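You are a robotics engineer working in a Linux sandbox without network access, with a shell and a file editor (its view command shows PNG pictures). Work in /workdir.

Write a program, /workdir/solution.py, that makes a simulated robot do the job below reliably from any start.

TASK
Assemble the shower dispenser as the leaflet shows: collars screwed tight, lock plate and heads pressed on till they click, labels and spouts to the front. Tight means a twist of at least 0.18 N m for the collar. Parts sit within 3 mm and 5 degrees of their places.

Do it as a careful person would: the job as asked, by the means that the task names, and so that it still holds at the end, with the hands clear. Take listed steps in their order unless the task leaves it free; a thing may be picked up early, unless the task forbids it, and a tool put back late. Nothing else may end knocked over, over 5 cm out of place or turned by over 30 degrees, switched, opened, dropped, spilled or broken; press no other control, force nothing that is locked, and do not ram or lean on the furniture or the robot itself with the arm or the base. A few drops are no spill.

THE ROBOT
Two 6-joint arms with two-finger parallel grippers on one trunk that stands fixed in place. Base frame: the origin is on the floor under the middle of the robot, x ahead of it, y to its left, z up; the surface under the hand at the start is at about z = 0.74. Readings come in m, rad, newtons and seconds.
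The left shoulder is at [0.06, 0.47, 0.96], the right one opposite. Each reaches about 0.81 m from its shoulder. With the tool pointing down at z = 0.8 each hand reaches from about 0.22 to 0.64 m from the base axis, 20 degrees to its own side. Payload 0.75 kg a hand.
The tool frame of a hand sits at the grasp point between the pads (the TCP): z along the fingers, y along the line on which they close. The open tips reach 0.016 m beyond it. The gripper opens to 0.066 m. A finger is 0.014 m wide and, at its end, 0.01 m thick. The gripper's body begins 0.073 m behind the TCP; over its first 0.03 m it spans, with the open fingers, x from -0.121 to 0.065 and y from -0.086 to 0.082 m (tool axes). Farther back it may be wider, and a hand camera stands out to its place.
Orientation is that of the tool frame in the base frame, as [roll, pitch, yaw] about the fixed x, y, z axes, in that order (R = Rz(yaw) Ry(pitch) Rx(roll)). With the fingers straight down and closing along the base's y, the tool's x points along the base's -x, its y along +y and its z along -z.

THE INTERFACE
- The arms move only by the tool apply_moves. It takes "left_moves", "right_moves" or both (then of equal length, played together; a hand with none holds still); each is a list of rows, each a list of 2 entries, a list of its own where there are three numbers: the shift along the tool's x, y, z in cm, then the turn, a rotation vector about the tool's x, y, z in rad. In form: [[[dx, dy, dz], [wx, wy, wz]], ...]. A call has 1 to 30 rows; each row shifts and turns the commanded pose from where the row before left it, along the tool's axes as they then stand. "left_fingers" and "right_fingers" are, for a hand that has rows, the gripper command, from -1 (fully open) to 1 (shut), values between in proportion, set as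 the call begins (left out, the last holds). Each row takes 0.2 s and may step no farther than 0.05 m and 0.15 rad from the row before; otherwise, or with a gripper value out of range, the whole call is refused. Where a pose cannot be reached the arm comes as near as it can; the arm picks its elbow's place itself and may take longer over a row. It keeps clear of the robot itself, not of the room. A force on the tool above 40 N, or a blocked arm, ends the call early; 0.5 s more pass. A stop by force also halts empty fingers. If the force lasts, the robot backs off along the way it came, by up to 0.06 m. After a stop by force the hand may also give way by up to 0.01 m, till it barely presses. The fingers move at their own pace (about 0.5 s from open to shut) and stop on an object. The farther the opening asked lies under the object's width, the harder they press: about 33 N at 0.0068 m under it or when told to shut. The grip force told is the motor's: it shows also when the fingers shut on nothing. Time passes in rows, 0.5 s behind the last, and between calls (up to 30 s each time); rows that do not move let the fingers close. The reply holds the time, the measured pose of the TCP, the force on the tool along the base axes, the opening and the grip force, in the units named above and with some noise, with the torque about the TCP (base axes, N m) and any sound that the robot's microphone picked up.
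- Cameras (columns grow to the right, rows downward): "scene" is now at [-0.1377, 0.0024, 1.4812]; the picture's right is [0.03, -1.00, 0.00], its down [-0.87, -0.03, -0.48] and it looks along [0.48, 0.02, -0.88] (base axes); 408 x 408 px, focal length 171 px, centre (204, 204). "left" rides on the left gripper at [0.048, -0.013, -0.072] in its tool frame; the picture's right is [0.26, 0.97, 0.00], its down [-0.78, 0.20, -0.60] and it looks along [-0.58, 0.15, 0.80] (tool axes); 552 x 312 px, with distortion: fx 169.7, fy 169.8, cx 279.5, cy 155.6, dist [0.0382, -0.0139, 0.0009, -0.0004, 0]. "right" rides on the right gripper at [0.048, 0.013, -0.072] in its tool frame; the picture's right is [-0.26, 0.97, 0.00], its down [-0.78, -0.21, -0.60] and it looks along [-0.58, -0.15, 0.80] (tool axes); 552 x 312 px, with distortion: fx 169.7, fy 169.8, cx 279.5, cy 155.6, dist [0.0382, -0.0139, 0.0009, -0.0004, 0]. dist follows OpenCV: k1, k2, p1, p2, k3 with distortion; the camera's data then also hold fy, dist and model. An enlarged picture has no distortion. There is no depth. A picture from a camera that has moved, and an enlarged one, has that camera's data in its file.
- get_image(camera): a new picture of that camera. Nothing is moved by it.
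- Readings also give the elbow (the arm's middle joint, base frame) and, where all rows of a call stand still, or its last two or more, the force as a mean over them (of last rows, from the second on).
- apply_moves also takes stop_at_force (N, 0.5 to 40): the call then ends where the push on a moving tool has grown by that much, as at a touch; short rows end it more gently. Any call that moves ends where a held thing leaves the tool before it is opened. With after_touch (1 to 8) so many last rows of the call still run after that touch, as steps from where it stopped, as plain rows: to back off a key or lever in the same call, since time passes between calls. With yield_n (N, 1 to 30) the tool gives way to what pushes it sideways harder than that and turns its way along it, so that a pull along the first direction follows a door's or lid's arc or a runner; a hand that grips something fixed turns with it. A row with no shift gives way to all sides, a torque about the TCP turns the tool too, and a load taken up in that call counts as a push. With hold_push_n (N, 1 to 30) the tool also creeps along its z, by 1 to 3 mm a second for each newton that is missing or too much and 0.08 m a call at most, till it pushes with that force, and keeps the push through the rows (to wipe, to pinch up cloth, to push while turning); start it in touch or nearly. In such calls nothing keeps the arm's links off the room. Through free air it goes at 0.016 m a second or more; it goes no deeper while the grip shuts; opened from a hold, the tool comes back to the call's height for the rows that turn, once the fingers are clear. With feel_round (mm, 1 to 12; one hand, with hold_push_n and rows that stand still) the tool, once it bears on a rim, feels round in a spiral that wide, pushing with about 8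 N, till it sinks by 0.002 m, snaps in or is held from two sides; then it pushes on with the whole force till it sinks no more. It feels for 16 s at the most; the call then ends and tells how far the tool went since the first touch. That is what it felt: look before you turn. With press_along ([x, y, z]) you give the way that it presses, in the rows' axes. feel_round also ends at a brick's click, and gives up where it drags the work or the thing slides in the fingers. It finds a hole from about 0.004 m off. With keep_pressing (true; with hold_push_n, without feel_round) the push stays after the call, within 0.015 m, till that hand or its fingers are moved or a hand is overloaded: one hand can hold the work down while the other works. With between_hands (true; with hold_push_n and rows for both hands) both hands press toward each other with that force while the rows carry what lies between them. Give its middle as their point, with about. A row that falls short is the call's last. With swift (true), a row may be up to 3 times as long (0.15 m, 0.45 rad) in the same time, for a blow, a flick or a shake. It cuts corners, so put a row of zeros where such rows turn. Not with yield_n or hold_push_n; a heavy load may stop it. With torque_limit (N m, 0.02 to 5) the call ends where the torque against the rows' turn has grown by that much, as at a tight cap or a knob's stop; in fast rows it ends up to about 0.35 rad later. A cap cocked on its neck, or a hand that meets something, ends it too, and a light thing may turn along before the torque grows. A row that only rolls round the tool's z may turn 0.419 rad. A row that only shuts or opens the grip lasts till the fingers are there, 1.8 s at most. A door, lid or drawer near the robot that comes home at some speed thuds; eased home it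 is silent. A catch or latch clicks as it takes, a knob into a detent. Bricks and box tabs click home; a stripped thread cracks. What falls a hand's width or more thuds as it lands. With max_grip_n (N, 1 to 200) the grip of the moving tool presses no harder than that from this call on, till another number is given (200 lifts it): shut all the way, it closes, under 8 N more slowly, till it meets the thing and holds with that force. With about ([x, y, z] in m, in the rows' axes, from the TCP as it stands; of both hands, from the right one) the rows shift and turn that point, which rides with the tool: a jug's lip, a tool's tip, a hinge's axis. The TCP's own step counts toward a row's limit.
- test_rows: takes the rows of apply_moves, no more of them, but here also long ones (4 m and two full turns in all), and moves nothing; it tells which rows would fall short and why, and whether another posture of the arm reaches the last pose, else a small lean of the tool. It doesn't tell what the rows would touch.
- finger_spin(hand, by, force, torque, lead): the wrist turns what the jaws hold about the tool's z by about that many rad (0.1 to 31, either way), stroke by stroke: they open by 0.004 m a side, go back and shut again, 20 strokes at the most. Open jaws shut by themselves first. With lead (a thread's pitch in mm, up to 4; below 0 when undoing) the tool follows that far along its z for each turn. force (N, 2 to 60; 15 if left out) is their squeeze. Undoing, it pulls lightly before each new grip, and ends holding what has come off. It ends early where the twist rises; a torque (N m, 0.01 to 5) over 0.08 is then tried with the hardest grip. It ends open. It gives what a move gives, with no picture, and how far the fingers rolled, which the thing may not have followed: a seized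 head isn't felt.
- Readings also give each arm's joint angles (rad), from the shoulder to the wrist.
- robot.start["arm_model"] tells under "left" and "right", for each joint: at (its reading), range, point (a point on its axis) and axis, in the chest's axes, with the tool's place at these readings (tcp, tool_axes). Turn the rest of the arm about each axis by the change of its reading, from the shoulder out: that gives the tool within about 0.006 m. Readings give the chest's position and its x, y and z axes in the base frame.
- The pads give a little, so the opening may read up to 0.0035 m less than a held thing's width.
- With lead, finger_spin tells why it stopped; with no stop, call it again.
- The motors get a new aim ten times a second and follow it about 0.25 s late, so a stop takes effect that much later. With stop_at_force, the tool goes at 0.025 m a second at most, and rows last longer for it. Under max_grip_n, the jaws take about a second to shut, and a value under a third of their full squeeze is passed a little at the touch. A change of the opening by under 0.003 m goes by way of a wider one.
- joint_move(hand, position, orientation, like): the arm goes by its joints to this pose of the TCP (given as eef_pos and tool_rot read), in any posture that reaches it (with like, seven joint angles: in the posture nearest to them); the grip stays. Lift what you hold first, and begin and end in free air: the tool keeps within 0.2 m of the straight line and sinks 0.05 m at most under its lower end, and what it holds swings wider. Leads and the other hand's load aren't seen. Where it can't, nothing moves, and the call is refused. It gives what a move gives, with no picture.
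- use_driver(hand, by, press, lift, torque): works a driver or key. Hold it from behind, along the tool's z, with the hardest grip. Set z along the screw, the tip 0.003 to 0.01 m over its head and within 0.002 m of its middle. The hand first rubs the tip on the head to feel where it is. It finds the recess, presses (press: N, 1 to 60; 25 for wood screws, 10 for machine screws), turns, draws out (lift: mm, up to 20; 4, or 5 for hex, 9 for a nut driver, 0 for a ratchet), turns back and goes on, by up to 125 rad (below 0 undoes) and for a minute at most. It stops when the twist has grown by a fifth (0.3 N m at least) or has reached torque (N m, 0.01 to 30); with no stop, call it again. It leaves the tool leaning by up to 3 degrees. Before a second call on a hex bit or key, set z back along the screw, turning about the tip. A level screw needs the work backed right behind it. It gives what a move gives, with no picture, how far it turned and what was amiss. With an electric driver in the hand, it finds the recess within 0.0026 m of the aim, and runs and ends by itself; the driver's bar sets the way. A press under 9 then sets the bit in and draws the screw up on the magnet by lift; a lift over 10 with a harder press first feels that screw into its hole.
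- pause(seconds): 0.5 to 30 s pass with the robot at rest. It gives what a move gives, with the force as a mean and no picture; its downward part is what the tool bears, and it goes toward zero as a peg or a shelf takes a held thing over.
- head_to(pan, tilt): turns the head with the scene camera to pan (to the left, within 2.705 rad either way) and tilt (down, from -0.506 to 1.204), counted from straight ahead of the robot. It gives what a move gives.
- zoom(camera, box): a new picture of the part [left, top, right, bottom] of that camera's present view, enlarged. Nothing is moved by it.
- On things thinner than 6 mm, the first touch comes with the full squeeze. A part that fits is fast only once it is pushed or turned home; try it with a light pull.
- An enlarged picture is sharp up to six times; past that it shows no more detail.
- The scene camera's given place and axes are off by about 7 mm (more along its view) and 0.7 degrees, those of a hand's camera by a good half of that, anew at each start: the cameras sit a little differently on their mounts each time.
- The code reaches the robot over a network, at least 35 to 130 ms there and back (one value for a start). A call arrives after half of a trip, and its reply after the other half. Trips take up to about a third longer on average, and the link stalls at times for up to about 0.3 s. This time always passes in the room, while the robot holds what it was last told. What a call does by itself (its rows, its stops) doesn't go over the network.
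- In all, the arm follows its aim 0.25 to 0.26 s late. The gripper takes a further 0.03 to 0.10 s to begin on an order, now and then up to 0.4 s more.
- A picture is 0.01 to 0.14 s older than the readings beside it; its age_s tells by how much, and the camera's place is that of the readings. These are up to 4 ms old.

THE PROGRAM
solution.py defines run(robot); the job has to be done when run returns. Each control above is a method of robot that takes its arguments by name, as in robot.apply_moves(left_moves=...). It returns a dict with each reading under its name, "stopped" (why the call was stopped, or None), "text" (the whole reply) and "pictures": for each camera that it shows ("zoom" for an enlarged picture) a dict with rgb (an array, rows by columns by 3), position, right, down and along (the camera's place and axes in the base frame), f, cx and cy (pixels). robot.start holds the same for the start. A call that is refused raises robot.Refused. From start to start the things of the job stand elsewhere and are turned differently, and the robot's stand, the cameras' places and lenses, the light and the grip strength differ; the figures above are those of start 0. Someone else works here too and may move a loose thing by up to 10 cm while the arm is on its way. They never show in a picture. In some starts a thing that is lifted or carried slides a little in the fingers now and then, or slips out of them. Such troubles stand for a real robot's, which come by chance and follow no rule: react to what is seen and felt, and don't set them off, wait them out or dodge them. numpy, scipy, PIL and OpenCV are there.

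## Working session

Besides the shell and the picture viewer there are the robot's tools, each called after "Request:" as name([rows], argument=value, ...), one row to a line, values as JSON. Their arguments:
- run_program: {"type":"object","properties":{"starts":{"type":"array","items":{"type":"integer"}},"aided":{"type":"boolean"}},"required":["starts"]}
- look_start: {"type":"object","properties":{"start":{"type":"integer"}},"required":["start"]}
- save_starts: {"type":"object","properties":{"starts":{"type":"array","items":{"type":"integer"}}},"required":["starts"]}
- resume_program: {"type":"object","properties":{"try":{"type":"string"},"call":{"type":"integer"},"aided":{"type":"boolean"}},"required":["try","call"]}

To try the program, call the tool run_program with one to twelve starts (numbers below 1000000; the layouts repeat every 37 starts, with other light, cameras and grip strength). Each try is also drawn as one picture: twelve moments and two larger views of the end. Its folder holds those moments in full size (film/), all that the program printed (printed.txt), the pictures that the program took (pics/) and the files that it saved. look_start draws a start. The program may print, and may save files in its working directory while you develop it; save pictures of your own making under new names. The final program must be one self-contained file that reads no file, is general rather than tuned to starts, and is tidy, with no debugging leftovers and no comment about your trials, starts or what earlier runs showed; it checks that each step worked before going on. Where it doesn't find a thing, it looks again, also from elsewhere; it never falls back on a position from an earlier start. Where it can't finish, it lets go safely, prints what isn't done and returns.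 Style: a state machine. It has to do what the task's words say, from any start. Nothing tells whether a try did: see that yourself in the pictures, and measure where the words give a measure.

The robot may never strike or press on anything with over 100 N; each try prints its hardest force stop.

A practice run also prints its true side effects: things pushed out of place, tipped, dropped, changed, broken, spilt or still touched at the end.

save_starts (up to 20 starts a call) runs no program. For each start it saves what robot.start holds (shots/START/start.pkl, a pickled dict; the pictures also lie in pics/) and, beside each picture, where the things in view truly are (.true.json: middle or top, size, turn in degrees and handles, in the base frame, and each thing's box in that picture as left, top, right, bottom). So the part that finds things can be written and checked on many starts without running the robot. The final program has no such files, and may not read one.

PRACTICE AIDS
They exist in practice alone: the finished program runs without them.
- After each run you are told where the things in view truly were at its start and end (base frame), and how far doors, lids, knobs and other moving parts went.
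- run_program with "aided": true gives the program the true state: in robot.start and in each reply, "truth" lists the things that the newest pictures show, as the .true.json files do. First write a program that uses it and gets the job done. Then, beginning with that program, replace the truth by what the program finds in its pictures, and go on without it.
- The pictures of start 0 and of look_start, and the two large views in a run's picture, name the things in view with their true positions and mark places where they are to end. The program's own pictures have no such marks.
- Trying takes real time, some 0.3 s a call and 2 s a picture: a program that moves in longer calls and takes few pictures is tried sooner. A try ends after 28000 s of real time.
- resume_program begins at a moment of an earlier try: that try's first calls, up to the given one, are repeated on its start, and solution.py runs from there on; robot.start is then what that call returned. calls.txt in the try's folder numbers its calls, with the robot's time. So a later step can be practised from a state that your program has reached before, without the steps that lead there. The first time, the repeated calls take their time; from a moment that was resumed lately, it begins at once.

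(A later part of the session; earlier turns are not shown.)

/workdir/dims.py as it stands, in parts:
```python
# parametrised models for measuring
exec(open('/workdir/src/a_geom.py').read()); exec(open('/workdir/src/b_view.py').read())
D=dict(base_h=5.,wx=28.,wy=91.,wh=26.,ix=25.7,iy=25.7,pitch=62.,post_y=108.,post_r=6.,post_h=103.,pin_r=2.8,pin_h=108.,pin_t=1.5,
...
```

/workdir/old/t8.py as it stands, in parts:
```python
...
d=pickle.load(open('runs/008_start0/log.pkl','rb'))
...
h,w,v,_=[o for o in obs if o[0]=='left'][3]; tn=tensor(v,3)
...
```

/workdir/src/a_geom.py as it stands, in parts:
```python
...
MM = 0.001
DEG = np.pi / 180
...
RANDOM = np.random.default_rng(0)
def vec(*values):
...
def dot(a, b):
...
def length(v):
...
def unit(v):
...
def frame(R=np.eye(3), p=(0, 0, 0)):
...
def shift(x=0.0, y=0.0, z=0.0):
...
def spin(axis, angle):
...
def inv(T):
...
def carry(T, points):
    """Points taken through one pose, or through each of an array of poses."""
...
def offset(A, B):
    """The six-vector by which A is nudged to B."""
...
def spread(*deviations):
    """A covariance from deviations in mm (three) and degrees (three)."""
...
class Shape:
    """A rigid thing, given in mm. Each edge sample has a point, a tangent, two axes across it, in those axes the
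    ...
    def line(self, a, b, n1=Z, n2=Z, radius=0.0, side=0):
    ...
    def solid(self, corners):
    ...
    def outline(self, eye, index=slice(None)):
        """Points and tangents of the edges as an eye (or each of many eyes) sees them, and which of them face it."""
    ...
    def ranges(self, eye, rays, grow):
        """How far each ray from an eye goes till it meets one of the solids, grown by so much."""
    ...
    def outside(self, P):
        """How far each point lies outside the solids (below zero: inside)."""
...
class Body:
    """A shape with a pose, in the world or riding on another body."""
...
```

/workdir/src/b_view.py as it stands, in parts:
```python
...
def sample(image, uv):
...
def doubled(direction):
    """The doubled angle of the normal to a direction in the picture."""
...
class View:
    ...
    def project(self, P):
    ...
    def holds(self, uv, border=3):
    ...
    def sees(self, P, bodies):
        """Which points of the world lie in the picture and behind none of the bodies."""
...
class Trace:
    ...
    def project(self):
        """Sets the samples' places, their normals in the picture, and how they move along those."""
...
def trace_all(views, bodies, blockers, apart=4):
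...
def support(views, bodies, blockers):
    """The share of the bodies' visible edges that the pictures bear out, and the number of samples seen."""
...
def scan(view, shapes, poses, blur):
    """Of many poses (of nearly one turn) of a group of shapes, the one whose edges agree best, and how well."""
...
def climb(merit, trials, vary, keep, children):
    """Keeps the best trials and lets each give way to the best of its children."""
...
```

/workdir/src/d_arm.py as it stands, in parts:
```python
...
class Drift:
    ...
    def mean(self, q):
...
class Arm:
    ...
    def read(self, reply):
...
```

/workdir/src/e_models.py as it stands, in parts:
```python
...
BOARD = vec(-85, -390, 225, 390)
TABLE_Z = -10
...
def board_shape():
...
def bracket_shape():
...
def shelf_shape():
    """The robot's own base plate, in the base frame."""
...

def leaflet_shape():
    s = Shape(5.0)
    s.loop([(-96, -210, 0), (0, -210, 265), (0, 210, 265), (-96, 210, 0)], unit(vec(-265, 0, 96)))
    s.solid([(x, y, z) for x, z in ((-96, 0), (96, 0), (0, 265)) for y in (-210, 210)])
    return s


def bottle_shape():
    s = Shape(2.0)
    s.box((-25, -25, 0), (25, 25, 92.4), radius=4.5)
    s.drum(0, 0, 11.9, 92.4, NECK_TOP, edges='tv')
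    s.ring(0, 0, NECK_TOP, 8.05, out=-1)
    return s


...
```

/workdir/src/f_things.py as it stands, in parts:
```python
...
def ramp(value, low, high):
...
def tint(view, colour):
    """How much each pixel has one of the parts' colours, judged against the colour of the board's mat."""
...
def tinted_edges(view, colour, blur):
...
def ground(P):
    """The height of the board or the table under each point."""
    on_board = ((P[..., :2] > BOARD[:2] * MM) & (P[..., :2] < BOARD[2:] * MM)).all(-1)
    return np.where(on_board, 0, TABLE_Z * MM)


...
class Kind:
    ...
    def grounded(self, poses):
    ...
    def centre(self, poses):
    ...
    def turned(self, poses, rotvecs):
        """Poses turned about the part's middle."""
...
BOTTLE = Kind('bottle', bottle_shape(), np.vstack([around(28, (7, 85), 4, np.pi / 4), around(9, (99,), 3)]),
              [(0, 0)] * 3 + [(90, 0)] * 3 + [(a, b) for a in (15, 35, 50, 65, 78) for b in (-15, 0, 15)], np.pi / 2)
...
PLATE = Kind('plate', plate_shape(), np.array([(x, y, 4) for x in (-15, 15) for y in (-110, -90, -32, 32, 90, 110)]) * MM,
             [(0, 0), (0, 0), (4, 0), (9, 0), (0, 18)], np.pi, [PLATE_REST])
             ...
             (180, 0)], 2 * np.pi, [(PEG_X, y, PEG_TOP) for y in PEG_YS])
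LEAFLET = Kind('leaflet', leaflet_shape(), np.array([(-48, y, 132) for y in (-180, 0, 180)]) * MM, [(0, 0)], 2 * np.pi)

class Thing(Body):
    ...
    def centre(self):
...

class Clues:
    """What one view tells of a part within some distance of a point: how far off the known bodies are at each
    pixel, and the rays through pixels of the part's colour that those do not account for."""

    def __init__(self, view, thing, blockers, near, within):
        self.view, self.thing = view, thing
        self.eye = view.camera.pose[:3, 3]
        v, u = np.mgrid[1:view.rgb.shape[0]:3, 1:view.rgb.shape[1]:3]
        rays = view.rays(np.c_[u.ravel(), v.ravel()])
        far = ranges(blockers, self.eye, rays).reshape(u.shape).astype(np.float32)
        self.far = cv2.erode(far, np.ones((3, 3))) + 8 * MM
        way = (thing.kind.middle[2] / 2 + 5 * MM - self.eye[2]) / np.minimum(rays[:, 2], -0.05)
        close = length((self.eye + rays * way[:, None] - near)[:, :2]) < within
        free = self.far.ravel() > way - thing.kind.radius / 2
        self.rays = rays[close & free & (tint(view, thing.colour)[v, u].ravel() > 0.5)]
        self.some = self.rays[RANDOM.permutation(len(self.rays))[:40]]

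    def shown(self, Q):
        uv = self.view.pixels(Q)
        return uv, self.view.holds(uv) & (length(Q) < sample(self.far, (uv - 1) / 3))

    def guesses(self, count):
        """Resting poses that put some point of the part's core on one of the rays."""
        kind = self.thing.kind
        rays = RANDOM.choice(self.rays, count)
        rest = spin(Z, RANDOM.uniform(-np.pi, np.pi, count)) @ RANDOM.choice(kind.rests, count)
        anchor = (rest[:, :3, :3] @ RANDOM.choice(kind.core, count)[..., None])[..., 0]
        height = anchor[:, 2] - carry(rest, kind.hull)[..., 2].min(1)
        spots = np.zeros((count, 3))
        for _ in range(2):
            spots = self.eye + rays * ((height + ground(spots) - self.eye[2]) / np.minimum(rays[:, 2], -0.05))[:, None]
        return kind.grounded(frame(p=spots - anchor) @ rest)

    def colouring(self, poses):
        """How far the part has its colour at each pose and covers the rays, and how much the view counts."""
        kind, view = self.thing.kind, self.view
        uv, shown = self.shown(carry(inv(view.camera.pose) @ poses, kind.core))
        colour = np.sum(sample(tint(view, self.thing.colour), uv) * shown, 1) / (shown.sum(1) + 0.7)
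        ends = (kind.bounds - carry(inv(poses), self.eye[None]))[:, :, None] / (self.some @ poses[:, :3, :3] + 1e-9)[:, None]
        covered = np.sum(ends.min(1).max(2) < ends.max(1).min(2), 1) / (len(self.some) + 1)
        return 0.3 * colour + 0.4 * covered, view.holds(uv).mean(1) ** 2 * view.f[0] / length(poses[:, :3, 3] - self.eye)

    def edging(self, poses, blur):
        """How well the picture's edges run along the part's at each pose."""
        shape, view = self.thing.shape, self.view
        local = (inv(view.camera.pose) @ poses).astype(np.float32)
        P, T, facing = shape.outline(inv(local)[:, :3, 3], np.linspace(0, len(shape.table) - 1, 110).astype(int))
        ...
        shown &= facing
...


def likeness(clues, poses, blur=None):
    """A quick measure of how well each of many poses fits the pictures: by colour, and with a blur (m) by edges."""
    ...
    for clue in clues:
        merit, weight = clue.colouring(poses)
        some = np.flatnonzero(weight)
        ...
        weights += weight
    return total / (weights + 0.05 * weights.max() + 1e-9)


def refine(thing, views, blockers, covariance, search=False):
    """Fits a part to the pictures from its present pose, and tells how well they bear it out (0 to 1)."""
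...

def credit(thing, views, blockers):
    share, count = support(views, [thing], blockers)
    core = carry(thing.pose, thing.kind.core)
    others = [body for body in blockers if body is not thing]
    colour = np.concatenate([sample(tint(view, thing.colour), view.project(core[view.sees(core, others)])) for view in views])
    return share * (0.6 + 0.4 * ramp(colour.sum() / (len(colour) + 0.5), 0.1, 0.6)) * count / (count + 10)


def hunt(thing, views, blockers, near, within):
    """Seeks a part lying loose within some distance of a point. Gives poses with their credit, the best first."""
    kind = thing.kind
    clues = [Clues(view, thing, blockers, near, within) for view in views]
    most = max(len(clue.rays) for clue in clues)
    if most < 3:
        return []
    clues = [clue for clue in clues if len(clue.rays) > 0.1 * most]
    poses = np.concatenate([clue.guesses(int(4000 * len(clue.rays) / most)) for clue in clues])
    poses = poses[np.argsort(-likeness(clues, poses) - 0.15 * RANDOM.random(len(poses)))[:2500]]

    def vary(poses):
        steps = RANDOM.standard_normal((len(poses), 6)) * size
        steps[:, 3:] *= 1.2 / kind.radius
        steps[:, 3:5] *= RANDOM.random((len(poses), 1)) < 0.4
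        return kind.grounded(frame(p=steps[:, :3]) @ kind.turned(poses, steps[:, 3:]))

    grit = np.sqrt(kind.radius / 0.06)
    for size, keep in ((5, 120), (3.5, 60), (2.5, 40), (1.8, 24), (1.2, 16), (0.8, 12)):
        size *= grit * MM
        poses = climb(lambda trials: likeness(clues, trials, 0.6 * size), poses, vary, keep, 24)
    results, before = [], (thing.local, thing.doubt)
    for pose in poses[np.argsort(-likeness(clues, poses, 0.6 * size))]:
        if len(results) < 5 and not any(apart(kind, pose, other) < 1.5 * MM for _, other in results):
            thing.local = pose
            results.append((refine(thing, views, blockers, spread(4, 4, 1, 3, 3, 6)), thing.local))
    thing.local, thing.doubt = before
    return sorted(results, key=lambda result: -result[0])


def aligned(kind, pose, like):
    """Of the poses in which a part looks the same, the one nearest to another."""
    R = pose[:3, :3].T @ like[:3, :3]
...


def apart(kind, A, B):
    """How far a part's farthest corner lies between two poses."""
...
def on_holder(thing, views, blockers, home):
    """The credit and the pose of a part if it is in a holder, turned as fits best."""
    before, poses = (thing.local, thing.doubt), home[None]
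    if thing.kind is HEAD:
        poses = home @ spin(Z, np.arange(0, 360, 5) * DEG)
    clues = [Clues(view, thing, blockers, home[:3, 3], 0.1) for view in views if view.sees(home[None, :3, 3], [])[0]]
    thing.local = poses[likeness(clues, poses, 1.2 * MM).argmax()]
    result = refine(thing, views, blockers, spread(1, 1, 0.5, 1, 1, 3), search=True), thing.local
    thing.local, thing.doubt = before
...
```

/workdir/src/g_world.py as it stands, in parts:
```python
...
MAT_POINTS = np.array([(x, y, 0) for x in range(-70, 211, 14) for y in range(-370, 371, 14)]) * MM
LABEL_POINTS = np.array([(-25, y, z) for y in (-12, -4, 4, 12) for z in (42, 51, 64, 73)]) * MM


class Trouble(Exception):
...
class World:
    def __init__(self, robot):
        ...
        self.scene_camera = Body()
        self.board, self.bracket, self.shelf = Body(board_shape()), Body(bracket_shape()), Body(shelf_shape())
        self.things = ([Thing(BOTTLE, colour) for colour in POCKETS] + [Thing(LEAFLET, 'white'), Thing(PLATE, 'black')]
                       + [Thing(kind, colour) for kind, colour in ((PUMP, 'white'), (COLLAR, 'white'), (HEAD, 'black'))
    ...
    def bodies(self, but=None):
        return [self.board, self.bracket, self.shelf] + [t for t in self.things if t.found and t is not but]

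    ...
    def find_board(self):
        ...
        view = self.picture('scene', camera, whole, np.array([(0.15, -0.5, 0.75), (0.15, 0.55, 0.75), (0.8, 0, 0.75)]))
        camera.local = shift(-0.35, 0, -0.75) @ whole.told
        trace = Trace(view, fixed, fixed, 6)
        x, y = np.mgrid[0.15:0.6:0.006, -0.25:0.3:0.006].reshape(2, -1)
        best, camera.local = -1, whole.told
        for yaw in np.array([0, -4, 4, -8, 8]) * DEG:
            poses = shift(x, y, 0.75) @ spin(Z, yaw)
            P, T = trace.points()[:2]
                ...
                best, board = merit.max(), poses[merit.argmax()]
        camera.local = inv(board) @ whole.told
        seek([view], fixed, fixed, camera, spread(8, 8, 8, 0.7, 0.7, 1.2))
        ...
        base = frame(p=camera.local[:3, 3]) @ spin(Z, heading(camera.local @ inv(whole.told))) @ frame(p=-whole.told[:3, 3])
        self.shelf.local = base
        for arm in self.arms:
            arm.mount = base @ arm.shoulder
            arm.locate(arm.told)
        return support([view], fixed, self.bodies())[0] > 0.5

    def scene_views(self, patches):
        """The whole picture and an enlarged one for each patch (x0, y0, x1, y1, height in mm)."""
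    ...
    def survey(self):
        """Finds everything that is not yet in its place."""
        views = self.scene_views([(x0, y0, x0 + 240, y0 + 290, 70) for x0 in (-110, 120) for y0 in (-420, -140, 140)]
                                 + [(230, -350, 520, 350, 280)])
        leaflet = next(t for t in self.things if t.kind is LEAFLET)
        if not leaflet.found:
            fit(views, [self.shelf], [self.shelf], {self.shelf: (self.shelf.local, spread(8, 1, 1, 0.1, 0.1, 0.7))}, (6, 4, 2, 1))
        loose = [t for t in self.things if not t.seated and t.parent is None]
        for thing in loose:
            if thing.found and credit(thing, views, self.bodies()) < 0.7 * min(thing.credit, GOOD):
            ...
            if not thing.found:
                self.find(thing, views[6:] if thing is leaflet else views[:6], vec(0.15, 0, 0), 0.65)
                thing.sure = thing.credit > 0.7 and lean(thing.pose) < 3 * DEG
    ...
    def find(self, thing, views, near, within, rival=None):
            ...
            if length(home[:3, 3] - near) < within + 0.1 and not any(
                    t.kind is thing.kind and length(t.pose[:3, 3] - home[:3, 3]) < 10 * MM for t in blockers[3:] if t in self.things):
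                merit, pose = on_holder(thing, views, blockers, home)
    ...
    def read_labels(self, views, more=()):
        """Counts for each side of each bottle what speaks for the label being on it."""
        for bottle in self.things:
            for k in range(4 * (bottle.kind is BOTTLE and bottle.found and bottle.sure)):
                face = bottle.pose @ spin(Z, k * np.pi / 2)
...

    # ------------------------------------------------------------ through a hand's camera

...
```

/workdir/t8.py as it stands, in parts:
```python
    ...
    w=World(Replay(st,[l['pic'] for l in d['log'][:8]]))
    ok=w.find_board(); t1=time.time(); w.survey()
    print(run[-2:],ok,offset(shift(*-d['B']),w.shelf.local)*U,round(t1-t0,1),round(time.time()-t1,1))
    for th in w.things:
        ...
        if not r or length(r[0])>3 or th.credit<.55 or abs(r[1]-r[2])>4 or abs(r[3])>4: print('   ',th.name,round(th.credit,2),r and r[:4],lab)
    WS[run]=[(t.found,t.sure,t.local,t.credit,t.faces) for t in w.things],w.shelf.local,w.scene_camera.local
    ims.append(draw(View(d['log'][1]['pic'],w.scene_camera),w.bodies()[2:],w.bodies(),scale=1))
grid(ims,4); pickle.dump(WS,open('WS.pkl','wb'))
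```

View /workdir/v/a.png

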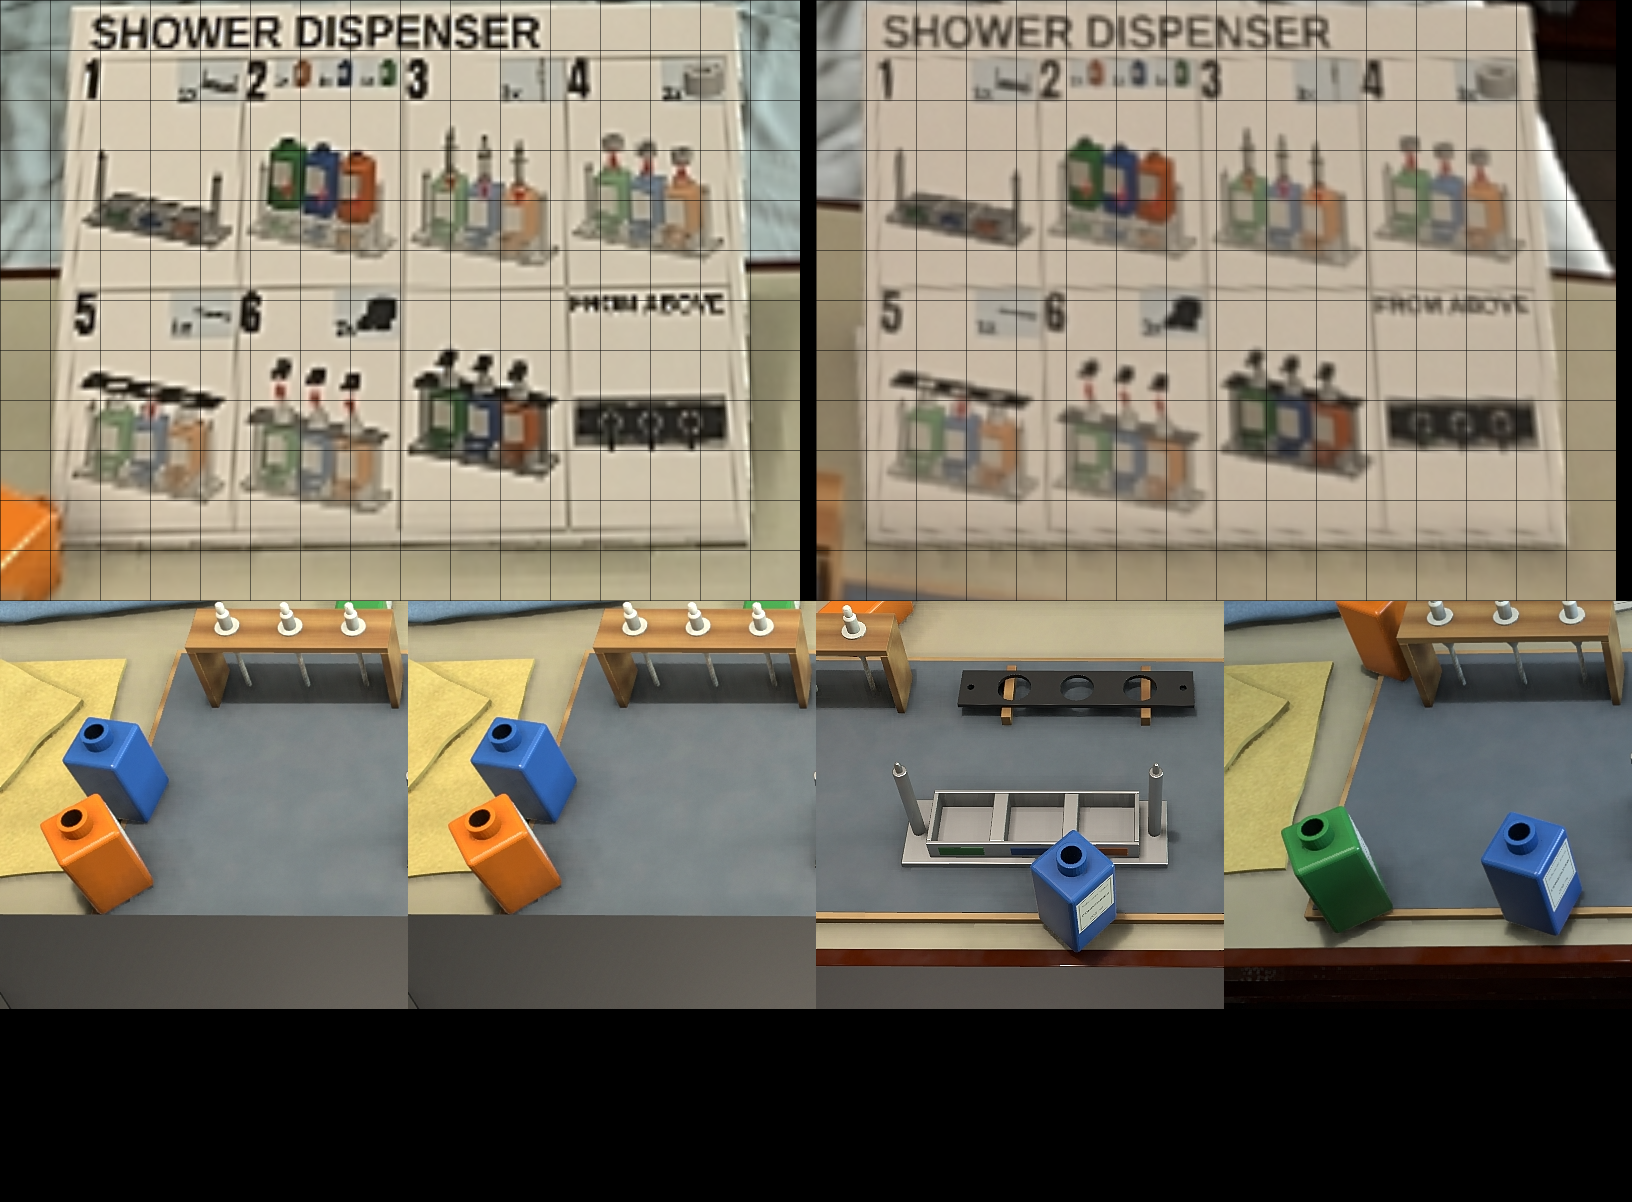

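```bash
cd /workdir && python3 - <<'E'
s=open('src/e_models.py').read()
a=s.index('def leaflet_shape'); b=s.index('def bottle_shape')
s=s[:a]+'''def leaflet_shape():
    s = Shape(5.0)
    foot, slope = vec(-96, 0, 0), vec(134, 0, 265)
    front = unit(np.cross(slope, Y))
    for share in (0, 0.47, 0.9, 1):
        s.line(foot + share * slope - 205 * Y, foot + share * slope + 205 * Y, front, front)
    for y in (-210, -100, 0, 100, 210):
        s.line(foot + y * Y, foot + 0.9 * slope + y * Y, front, front)
    s.solid([corner + y * Y for corner in (foot, foot + slope, -foot) for y in (-210, 210)])
    return s


'''+s[b:]
open('src/e_models.py','w').write(s)
s=open('src/f_things.py').read()
a=s.index("LEAFLET = Kind"); b=s.index('\n',a); s=s[:a]+s[b+1:]
a=s.index('class Clues'); b=s.index('def likeness')
s=s[:a]+'''class Clues:
    """What one view tells of a part within some distance of a point: how far off the known bodies are at each
    pixel, where the part's colour stands out, and the rays through those pixels that no known body accounts for."""

    def __init__(self, view, thing, blockers, near, within):
        self.view, self.thing = view, thing
        self.eye = view.camera.pose[:3, 3]
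        v, u = np.mgrid[1:view.rgb.shape[0]:3, 1:view.rgb.shape[1]:3]
        rays = view.rays(np.c_[u.ravel(), v.ravel()])
        far = ranges(blockers, self.eye, rays).reshape(u.shape).astype(np.float32)
        self.far = cv2.erode(far, np.ones((3, 3))) + 8 * MM
        way = (self.eye[2] - 10 * MM) / np.maximum(-rays[:, 2], 0.05)
        close = length((self.eye + rays * way[:, None] - near)[:, :2]) < within
        colour = tint(view, thing.colour)[v, u]
        size = thing.kind.radius * view.f[0] / length(self.eye - near) / 3
        self.colour = np.clip(1.4 * (colour - 0.9 * cv2.GaussianBlur(colour, (0, 0), min(size, 30))), 0, 1)
        self.rays = rays[close & (self.far.ravel() > way) & (self.colour.ravel() > 0.35)]
        self.some = RANDOM.permutation(self.rays)[:30].astype(np.float32)

    def shown(self, Q):
        uv = self.view.pixels(Q)
        return uv, self.view.holds(uv) & (length(Q) < sample(self.far, (uv - 1) / 3))

    def guesses(self, count):
        """Resting poses that put some point of the part's core on one of the rays."""
        kind = self.thing.kind
        rays = RANDOM.choice(self.rays, count)
        rest = spin(Z, RANDOM.uniform(-np.pi, np.pi, count)) @ RANDOM.choice(kind.rests, count)
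        anchor = (rest[:, :3, :3] @ RANDOM.choice(kind.core, count)[..., None])[..., 0]
        height = anchor[:, 2] - (rest[:, 2, :3] @ kind.hull.T).min(1)
        spots = np.zeros((count, 3))
        for _ in range(2):
            spots = self.eye + rays * ((height + ground(spots) - self.eye[2]) / np.minimum(rays[:, 2], -0.05))[:, None]
        return kind.grounded(frame(p=spots - anchor) @ rest)

    def colouring(self, local):
        """How far the part has its colour at each pose (in the camera's axes); a bottle also has to cover the rays."""
        kind = self.thing.kind
        uv, shown = self.shown(carry(local, kind.core.astype(np.float32)))
        merit = 0.35 * dot(sample(self.colour, (uv - 1) / 3), shown) / (shown.sum(1) + 1.5)
        if kind is BOTTLE:
            rays = np.moveaxis(self.some @ self.view.camera.pose[:3, :3] @ local[:, :3, :3], 2, 0) + 1e-9
            low, high = ((bound - inv(local)[:, :3, 3]).T[..., None] / rays for bound in kind.bounds)
            merit += 0.4 * np.sum(np.minimum(low, high).max(0) < np.maximum(low, high).min(0), 1) / (len(self.some) + 1)
        return merit

    def edging(self, local, blur):
        """How well the picture's edges run along the part's at each pose."""
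        shape, view = self.thing.shape, self.view
        P, T, facing = shape.outline(inv(local)[:, :3, 3], np.linspace(0, len(shape.table) - 1, 90).astype(int))
        uv, shown = self.shown(carry(local, P))
        ways = doubled(view.pixels(carry(local, P + 0.5 * MM * T)) - uv)
        pixels = blur * view.f[0] / np.median(length(local[:, :3, 3]))
        edges = tinted_edges(view, self.thing.colour, float(np.clip(round(2 * pixels) / 2, 1, 6)))
        shown &= facing
        return dot(dot(sample(edges, uv), ways), shown) / (0.7 * shown.sum(1) + 0.3 * facing.sum(1) + 3)


'''+s[b:]
a=s.index("        merit, weight = clue.colouring"); b=s.index('    return total / (weights')
s=s[:a]+'''        local = (inv(clue.view.camera.pose) @ poses).astype(np.float32)
        middle = clue.thing.kind.centre(local)
        weight = clue.view.holds(clue.view.pixels(middle), 10) * clue.view.f[0] / length(middle)
        some = np.flatnonzero(weight)
        if len(some):
            total[some] += weight[some] * (clue.colouring(local[some]) + (clue.edging(local[some], blur) if blur else 0))
        weights += weight
'''+s[b:]
a=s.index('def credit'); b=s.index('def aligned')
s=s[:a]+'''def credit(thing, views, blockers):
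    others = [body for body in blockers if body is not thing]
    share, count = support(views, [thing], others + [thing])
    whole = sum(trace.count for trace in trace_all(views, [thing], [thing]))
    core = carry(thing.pose, thing.kind.core)
    colour = np.concatenate([sample(tint(view, thing.colour), view.project(core[view.sees(core, others)])) for view in views])
    return share * (0.7 + 0.3 * ramp(colour.sum() / (len(colour) + 0.5), 0.1, 0.6)) * min(1, 2.2 * count / (whole + 20)) ** 0.5


def intrudes(kind, poses, bodies):
    """Whether a part at each pose would reach into one of the bodies."""
    points = carry(poses, np.vstack([kind.core, kind.middle]))
    inside = np.zeros(len(poses), bool)
    for body in bodies:
        inside |= body.shape.outside(carry(inv(body.pose), points)).min(1) < -1.0 * MM
    return inside


def hunt(thing, views, blockers, near, within):
    """Seeks a part lying loose within some distance of a point. Gives some poses, each with its credit."""
    kind = thing.kind
    clues = [Clues(view, thing, blockers, near, within) for view in views]
    most = max(len(clue.rays) for clue in clues)
    if most < 2:
        return []
    clues = [clue for clue in clues if len(clue.rays) > 0.1 * most]
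    poses = np.concatenate([clue.guesses(int(5000 * len(clue.rays) / most)) for clue in clues])
    poses = poses[np.argsort(-likeness(clues, poses) - 0.12 * RANDOM.random(len(poses)))[:2000]]

    def vary(poses):
        steps = RANDOM.standard_normal((len(poses), 6)) * size
        steps[:, 3:] *= 1.2 / kind.radius
        steps[:, 3:5] *= RANDOM.random((len(poses), 1)) < 0.4
        return kind.grounded(frame(p=steps[:, :3]) @ kind.turned(poses, steps[:, 3:]))

    for size, keep in ((5, 80), (3.5, 50), (2.5, 30), (1.8, 20), (1.2, 14), (0.8, 10)):
        size *= np.sqrt(kind.radius / 0.06) * MM
        poses = poses[~intrudes(kind, poses, blockers)]
        if not len(poses):
            return []
        poses = climb(lambda trials: likeness(clues, trials, 0.6 * size), poses, vary, keep, 20)
    results, tried, before = [], [], (thing.local, thing.doubt)
    for pose in poses[np.argsort(-likeness(clues, poses, 0.6 * size))]:
        if len(tried) < 4 and not any(apart(kind, pose, other) < 2 * MM for other in tried):
            tried.append(pose)
            thing.local = pose
            merit = refine(thing, showing(views, thing.centre), blockers, spread(4, 4, 1, 3, 3, 6))
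            results.append((merit * (1 - 0.6 * intrudes(kind, thing.local[None], blockers)[0]), thing.local))
    thing.local, thing.doubt = before
    return results


def showing(views, point):
    return [view for view in views if view.holds(view.project(point), -20)] or views[:1]


'''+s[b:]
s=s.replace('''    clues = [Clues(view, thing, blockers, home[:3, 3], 0.1) for view in views if view.sees(home[None, :3, 3], [])[0]]
    thing.local = poses[likeness(clues, poses, 1.2 * MM).argmax()]
''','''        clues = [Clues(view, thing, blockers, home[:3, 3], 0.1) for view in views]
        home = poses[likeness(clues, poses, 1.2 * MM).argmax()]
    thing.local = home
''').replace("    before, poses = (thing.local, thing.doubt), home[None]\n","    before, views = (thing.local, thing.doubt), showing(views, home[:3, 3])\n")
s=s.replace('''    on_board = ((P[..., :2] > BOARD[:2] * MM) & (P[..., :2] < BOARD[2:] * MM)).all(-1)
    return np.where(on_board, 0, TABLE_Z * MM)
''','''    (x0, y0, x1, y1), x, y = BOARD * MM, P[..., 0], P[..., 1]
    return np.where((x > x0) & (x < x1) & (y > y0) & (y < y1), 0, TABLE_Z * MM)
''')
open('src/f_things.py','w').write(s)

s=open('src/g_world.py').read()
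s=s.replace('''LABEL_POINTS = np.array([(-25, y, z) for y in (-12, -4, 4, 12) for z in (42, 51, 64, 73)]) * MM
''','''LABEL_POINTS = np.array([(-25, y, z) for y in (-12, -4, 4, 12) for z in (42, 51, 64, 73)]) * MM
PLAIN_POINTS = np.array([(-25, y, z) for y in (-12, -4, 4, 12) for z in (12, 19, 26, 86)]) * MM
''')
s=s.replace('''[Thing(LEAFLET, 'white'), Thing(PLATE, 'black')]''','''[Thing(PLATE, 'black')]''')
s=s.replace('''        self.board, self.bracket, self.shelf = Body(board_shape()), Body(bracket_shape()), Body(shelf_shape())
''','''        self.board, self.bracket = Body(board_shape()), Body(bracket_shape())
        self.shelf, self.leaflet = Body(shelf_shape()), Body(leaflet_shape())
''').replace('[self.board, self.bracket, self.shelf] + [t','[self.board, self.bracket, self.shelf, self.leaflet] + [t')
a=s.index('        camera.local = shift(-0.35'); b=s.index('        camera.local = inv(board)')
s=s[:a]+'''        x, y = np.mgrid[0.15:0.6:0.006, -0.25:0.3:0.006].reshape(2, -1)
        _, board = max((scan(view, [body.shape for body in fixed], shift(x, y, 0.75) @ spin(Z, yaw * DEG), 2.0)
                        for yaw in (0, -4, 4, -8, 8)), key=lambda result: result[0])
'''+s[b:]
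s=s.replace('''        return support([view], fixed, self.bodies())[0] > 0.5
''','''        fit([view], [self.shelf], [], {self.shelf: (base, spread(8, 1, 1, 0.1, 0.1, 0.7))}, (5, 5, 4, 2, 1))
        return support([view], fixed, fixed + [self.shelf])[0] > 0.5

    def find_leaflet(self):
        view, = self.scene_views([(280, -380, 520, 380, 280)])
        x, y = np.mgrid[0.3:0.56:0.005, -0.3:0.3:0.005].reshape(2, -1)
        _, pose = max((scan(view, [self.leaflet.shape], shift(x, y, TABLE_Z * MM) @ spin(Z, yaw * DEG), 2.0)
                       for yaw in range(-24, 25, 3)), key=lambda result: result[0])
        self.leaflet.local = pose
        fit([view], [self.leaflet], [], {self.leaflet: (pose, spread(4, 4, 0.2, 0.05, 0.05, 2))})
''')
s=s.replace('''for y0 in (-420, -140, 140)]
                                 + [(230, -350, 520, 350, 280)])''','''for y0 in (-420, -140, 140)])''')
a=s.index('        leaflet = next('); b=s.index('        loose = [t'); s=s[:a]+s[b:]
s=s.replace('views[6:] if thing is leaflet else views[:6]','views').replace('views[:6]','views')
s=s.replace('''for t in blockers[3:] if t in self.things)''','''for t in self.things if t in blockers)''')
s=s.replace(''' and t.parent is None
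                                              and t.kind is not LEAFLET]''',''' and t.parent is None]''')
a=s.index('        for bottle in self.things:\n            for k in range(4 *'); b=s.index('    # ------------------------------------------------------------ through a hand')
s=s[:a]+'''        blockers = self.bodies() + list(more)
        for bottle, view, k in product([t for t in self.things if t.kind is BOTTLE and t.found and t.sure], views, range(4)):
            face = bottle.pose @ spin(Z, k * np.pi / 2)
            sight = view.camera.pose[:3, 3] - carry(face, LABEL_POINTS.mean(0))
            facing = unit(sight) @ -face[:3, 0]
            if facing < 0.22 or facing * view.f[0] / length(sight) < 200:
                continue
            label, plain = (view.project(P[view.sees(P, blockers)]) for P in (carry(face, LABEL_POINTS), carry(face, PLAIN_POINTS)))
            if len(label) >= 5:
                colour = sample(tint(view, bottle.colour), label)
                if np.median(colour) > 0.6:
                    bottle.faces[k] -= 1
                elif colour.max() < 0.05 and np.sum(sample(tint(view, bottle.colour), plain) > 0.7) > max(2, 0.7 * len(plain)):
                    bottle.faces[k] += 1

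'''+s[b:]
s=s.replace("        self.shelf.local = base\n","        self.shelf.local = base\n        self.leaflet.local = shift(0.42, 0, TABLE_Z * MM)\n")
open('src/g_world.py','w').write(s)
s=open('src/a_geom.py').read(); open('src/a_geom.py','w').write('from itertools import product\n\n'+s)
s=open('t8.py').read()
s=s.replace("w.survey()","w.find_leaflet(); t2=time.time(); w.survey()").replace("round(time.time()-t1,1))","round(t2-t1,1),round(time.time()-t2,1),[(offset(shift(*(t['centre']-d['B'])*[1,1,0])@spin(Z,(t['yaw']+90)*DEG),w.leaflet.local)*U)[[0,1,5]] for t in d['truth'] if t['name']=='leaflet'][0])")
s=s.replace("w.scene_camera.local\n","w.scene_camera.local,w.leaflet.local\n").replace("w.bodies()[2:],w.bodies(),scale=1))","w.bodies()[2:],w.bodies(),scale=1)[100:330])")
open('t8.py','w').write(s)
E
python3 t8.py
```

```text
37 True [-4.75 -7.32 12.92  0.   -0.    0.11] 2.2 2.3 8.6 [ 9.1  -1.92 -1.06]
    green bottle 0.73 (array([ 0.05,  0.46, -0.49]), 90, 90, -39) 
    head 0.75 (array([-2.17,  1.31,  1.61]), 23, 21, 0) 
38 True [12.3   7.98  4.55  0.01  0.01  0.07] 1.9 2.3 7.4 [10.76 -1.15  1.83]
39 True [11.9  -3.28  7.08  0.    0.01  0.08] 1.6 1.8 6.9 [7.24 1.2  1.12]
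    orange bottle 0.82 (array([ 0.5 , -1.19,  0.54]), 92, 90, 39) 
40 True [ 1.69  2.51  3.3   0.   -0.01 -0.01] 1.1 1.6 10.2 [5.86 0.44 0.28]
    green bottle 0.69 (array([-1.96,  0.48,  1.36]), 90, 90, 7) 
    head 0.4 (array([129.38, 643.41, -23.85]), 43, 0, 123) 
43 True [-0.24  8.5   5.16 -0.    0.    0.04] 1.7 1.9 11.0 [10.    0.17 -1.86]
    orange bottle 0.9 (array([ 2.91,  0.36, -1.15]), 76, 75, 0) 
45 True [ 4.22 -1.22 -3.12  0.   -0.03 -0.07] 1.2 2.1 11.0 [ 7.62 -1.92  0.3 ]
    blue bottle 0.88 (array([-8.21, -1.21,  7.91]), 83, 82, 6) 
46 True [-0.37 -4.57  4.06 -0.   -0.01 -0.03] 1.4 1.6 8.8 [ 6.36 -2.09  0.42]
    orange bottle 0.83 (array([ 2.91,  0.58, -1.91]), 14, 15, -1) 
48 True [-2.02 -1.03  9.86  0.   -0.    0.05] 1.2 1.6 7.5 [ 9.21 -2.63  0.17]
    orange bottle 0.84 (array([ 4.39,  2.  , -2.4 ]), 91, 90, 44) 
    head 0.38 (array([133.75, 662.12, -10.45]), 43, 0, -5) 
52 True [ 6.33 -4.65 -8.51 -0.   -0.01 -0.01] 1.2 1.6 9.0 [10.62  1.95 -1.61]
    head 0.74 (array([-3.58,  2.21,  3.98]), 26, 24, 3) 
54 True [ 3.27 -6.7  -3.86 -0.01 -0.01  0.01] 1.4 1.7 8.1 [9.01 0.6  0.91]
    green bottle 0.81 (array([ 1.64,  0.49, -1.33]), 90, 90, 11) 
    head 0.39 (array([126.51, 654.68, -21.29]), 46, 0, 103) 
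55 True [ 1.62 -2.35  0.22 -0.   -0.01 -0.06] 1.2 1.6 8.1 [10.52 -1.38 -1.09]
    orange bottle 0.75 (array([-0.31, -0.54,  0.5 ]), 91, 90, 37) 
    collar 0.84 (array([-1.48,  0.62,  2.82]), 1, 0, 0) 
58 True [ 0.76  8.52 -1.17 -0.    0.01 -0.15] 1.2 1.6 11.1 [ 8.05 -3.13  0.69]
    green bottle 0.61 (array([-4.34, -1.58,  6.36]), 69, 64, -10) 
61 True [ 0.17 -1.81  1.64  0.   -0.01 -0.02] 1.3 1.6 8.3 [ 7.24 -1.18  0.99]
    head 0.43 (array([113.84, 703.62, -18.68]), 41, 0, -84) 
64 True [19.26 -5.38 -6.15 -0.    0.01  0.19] 1.2 1.7 6.1 [ 8.54 -1.27 -0.36]
    head 0.48 (array([ 81.69, 655.51,  -5.15]), 44, 21, 50) 
65 True [18.86  6.93 -5.77 -0.   -0.    0.04] 1.3 1.6 6.6 [10.22  0.78 -0.5 ]
    green bottle 0.67 (array([-1.23, -0.89,  3.18]), 38, 51, 0) 
70 True [-0.44 -0.93  2.2  -0.01 -0.01  0.07] 1.3 1.6 6.7 [11.42  2.99 -1.49]
    head 0.43 (array([ 74.14, 720.33,  -9.92]), 51, 21, -77) 
```

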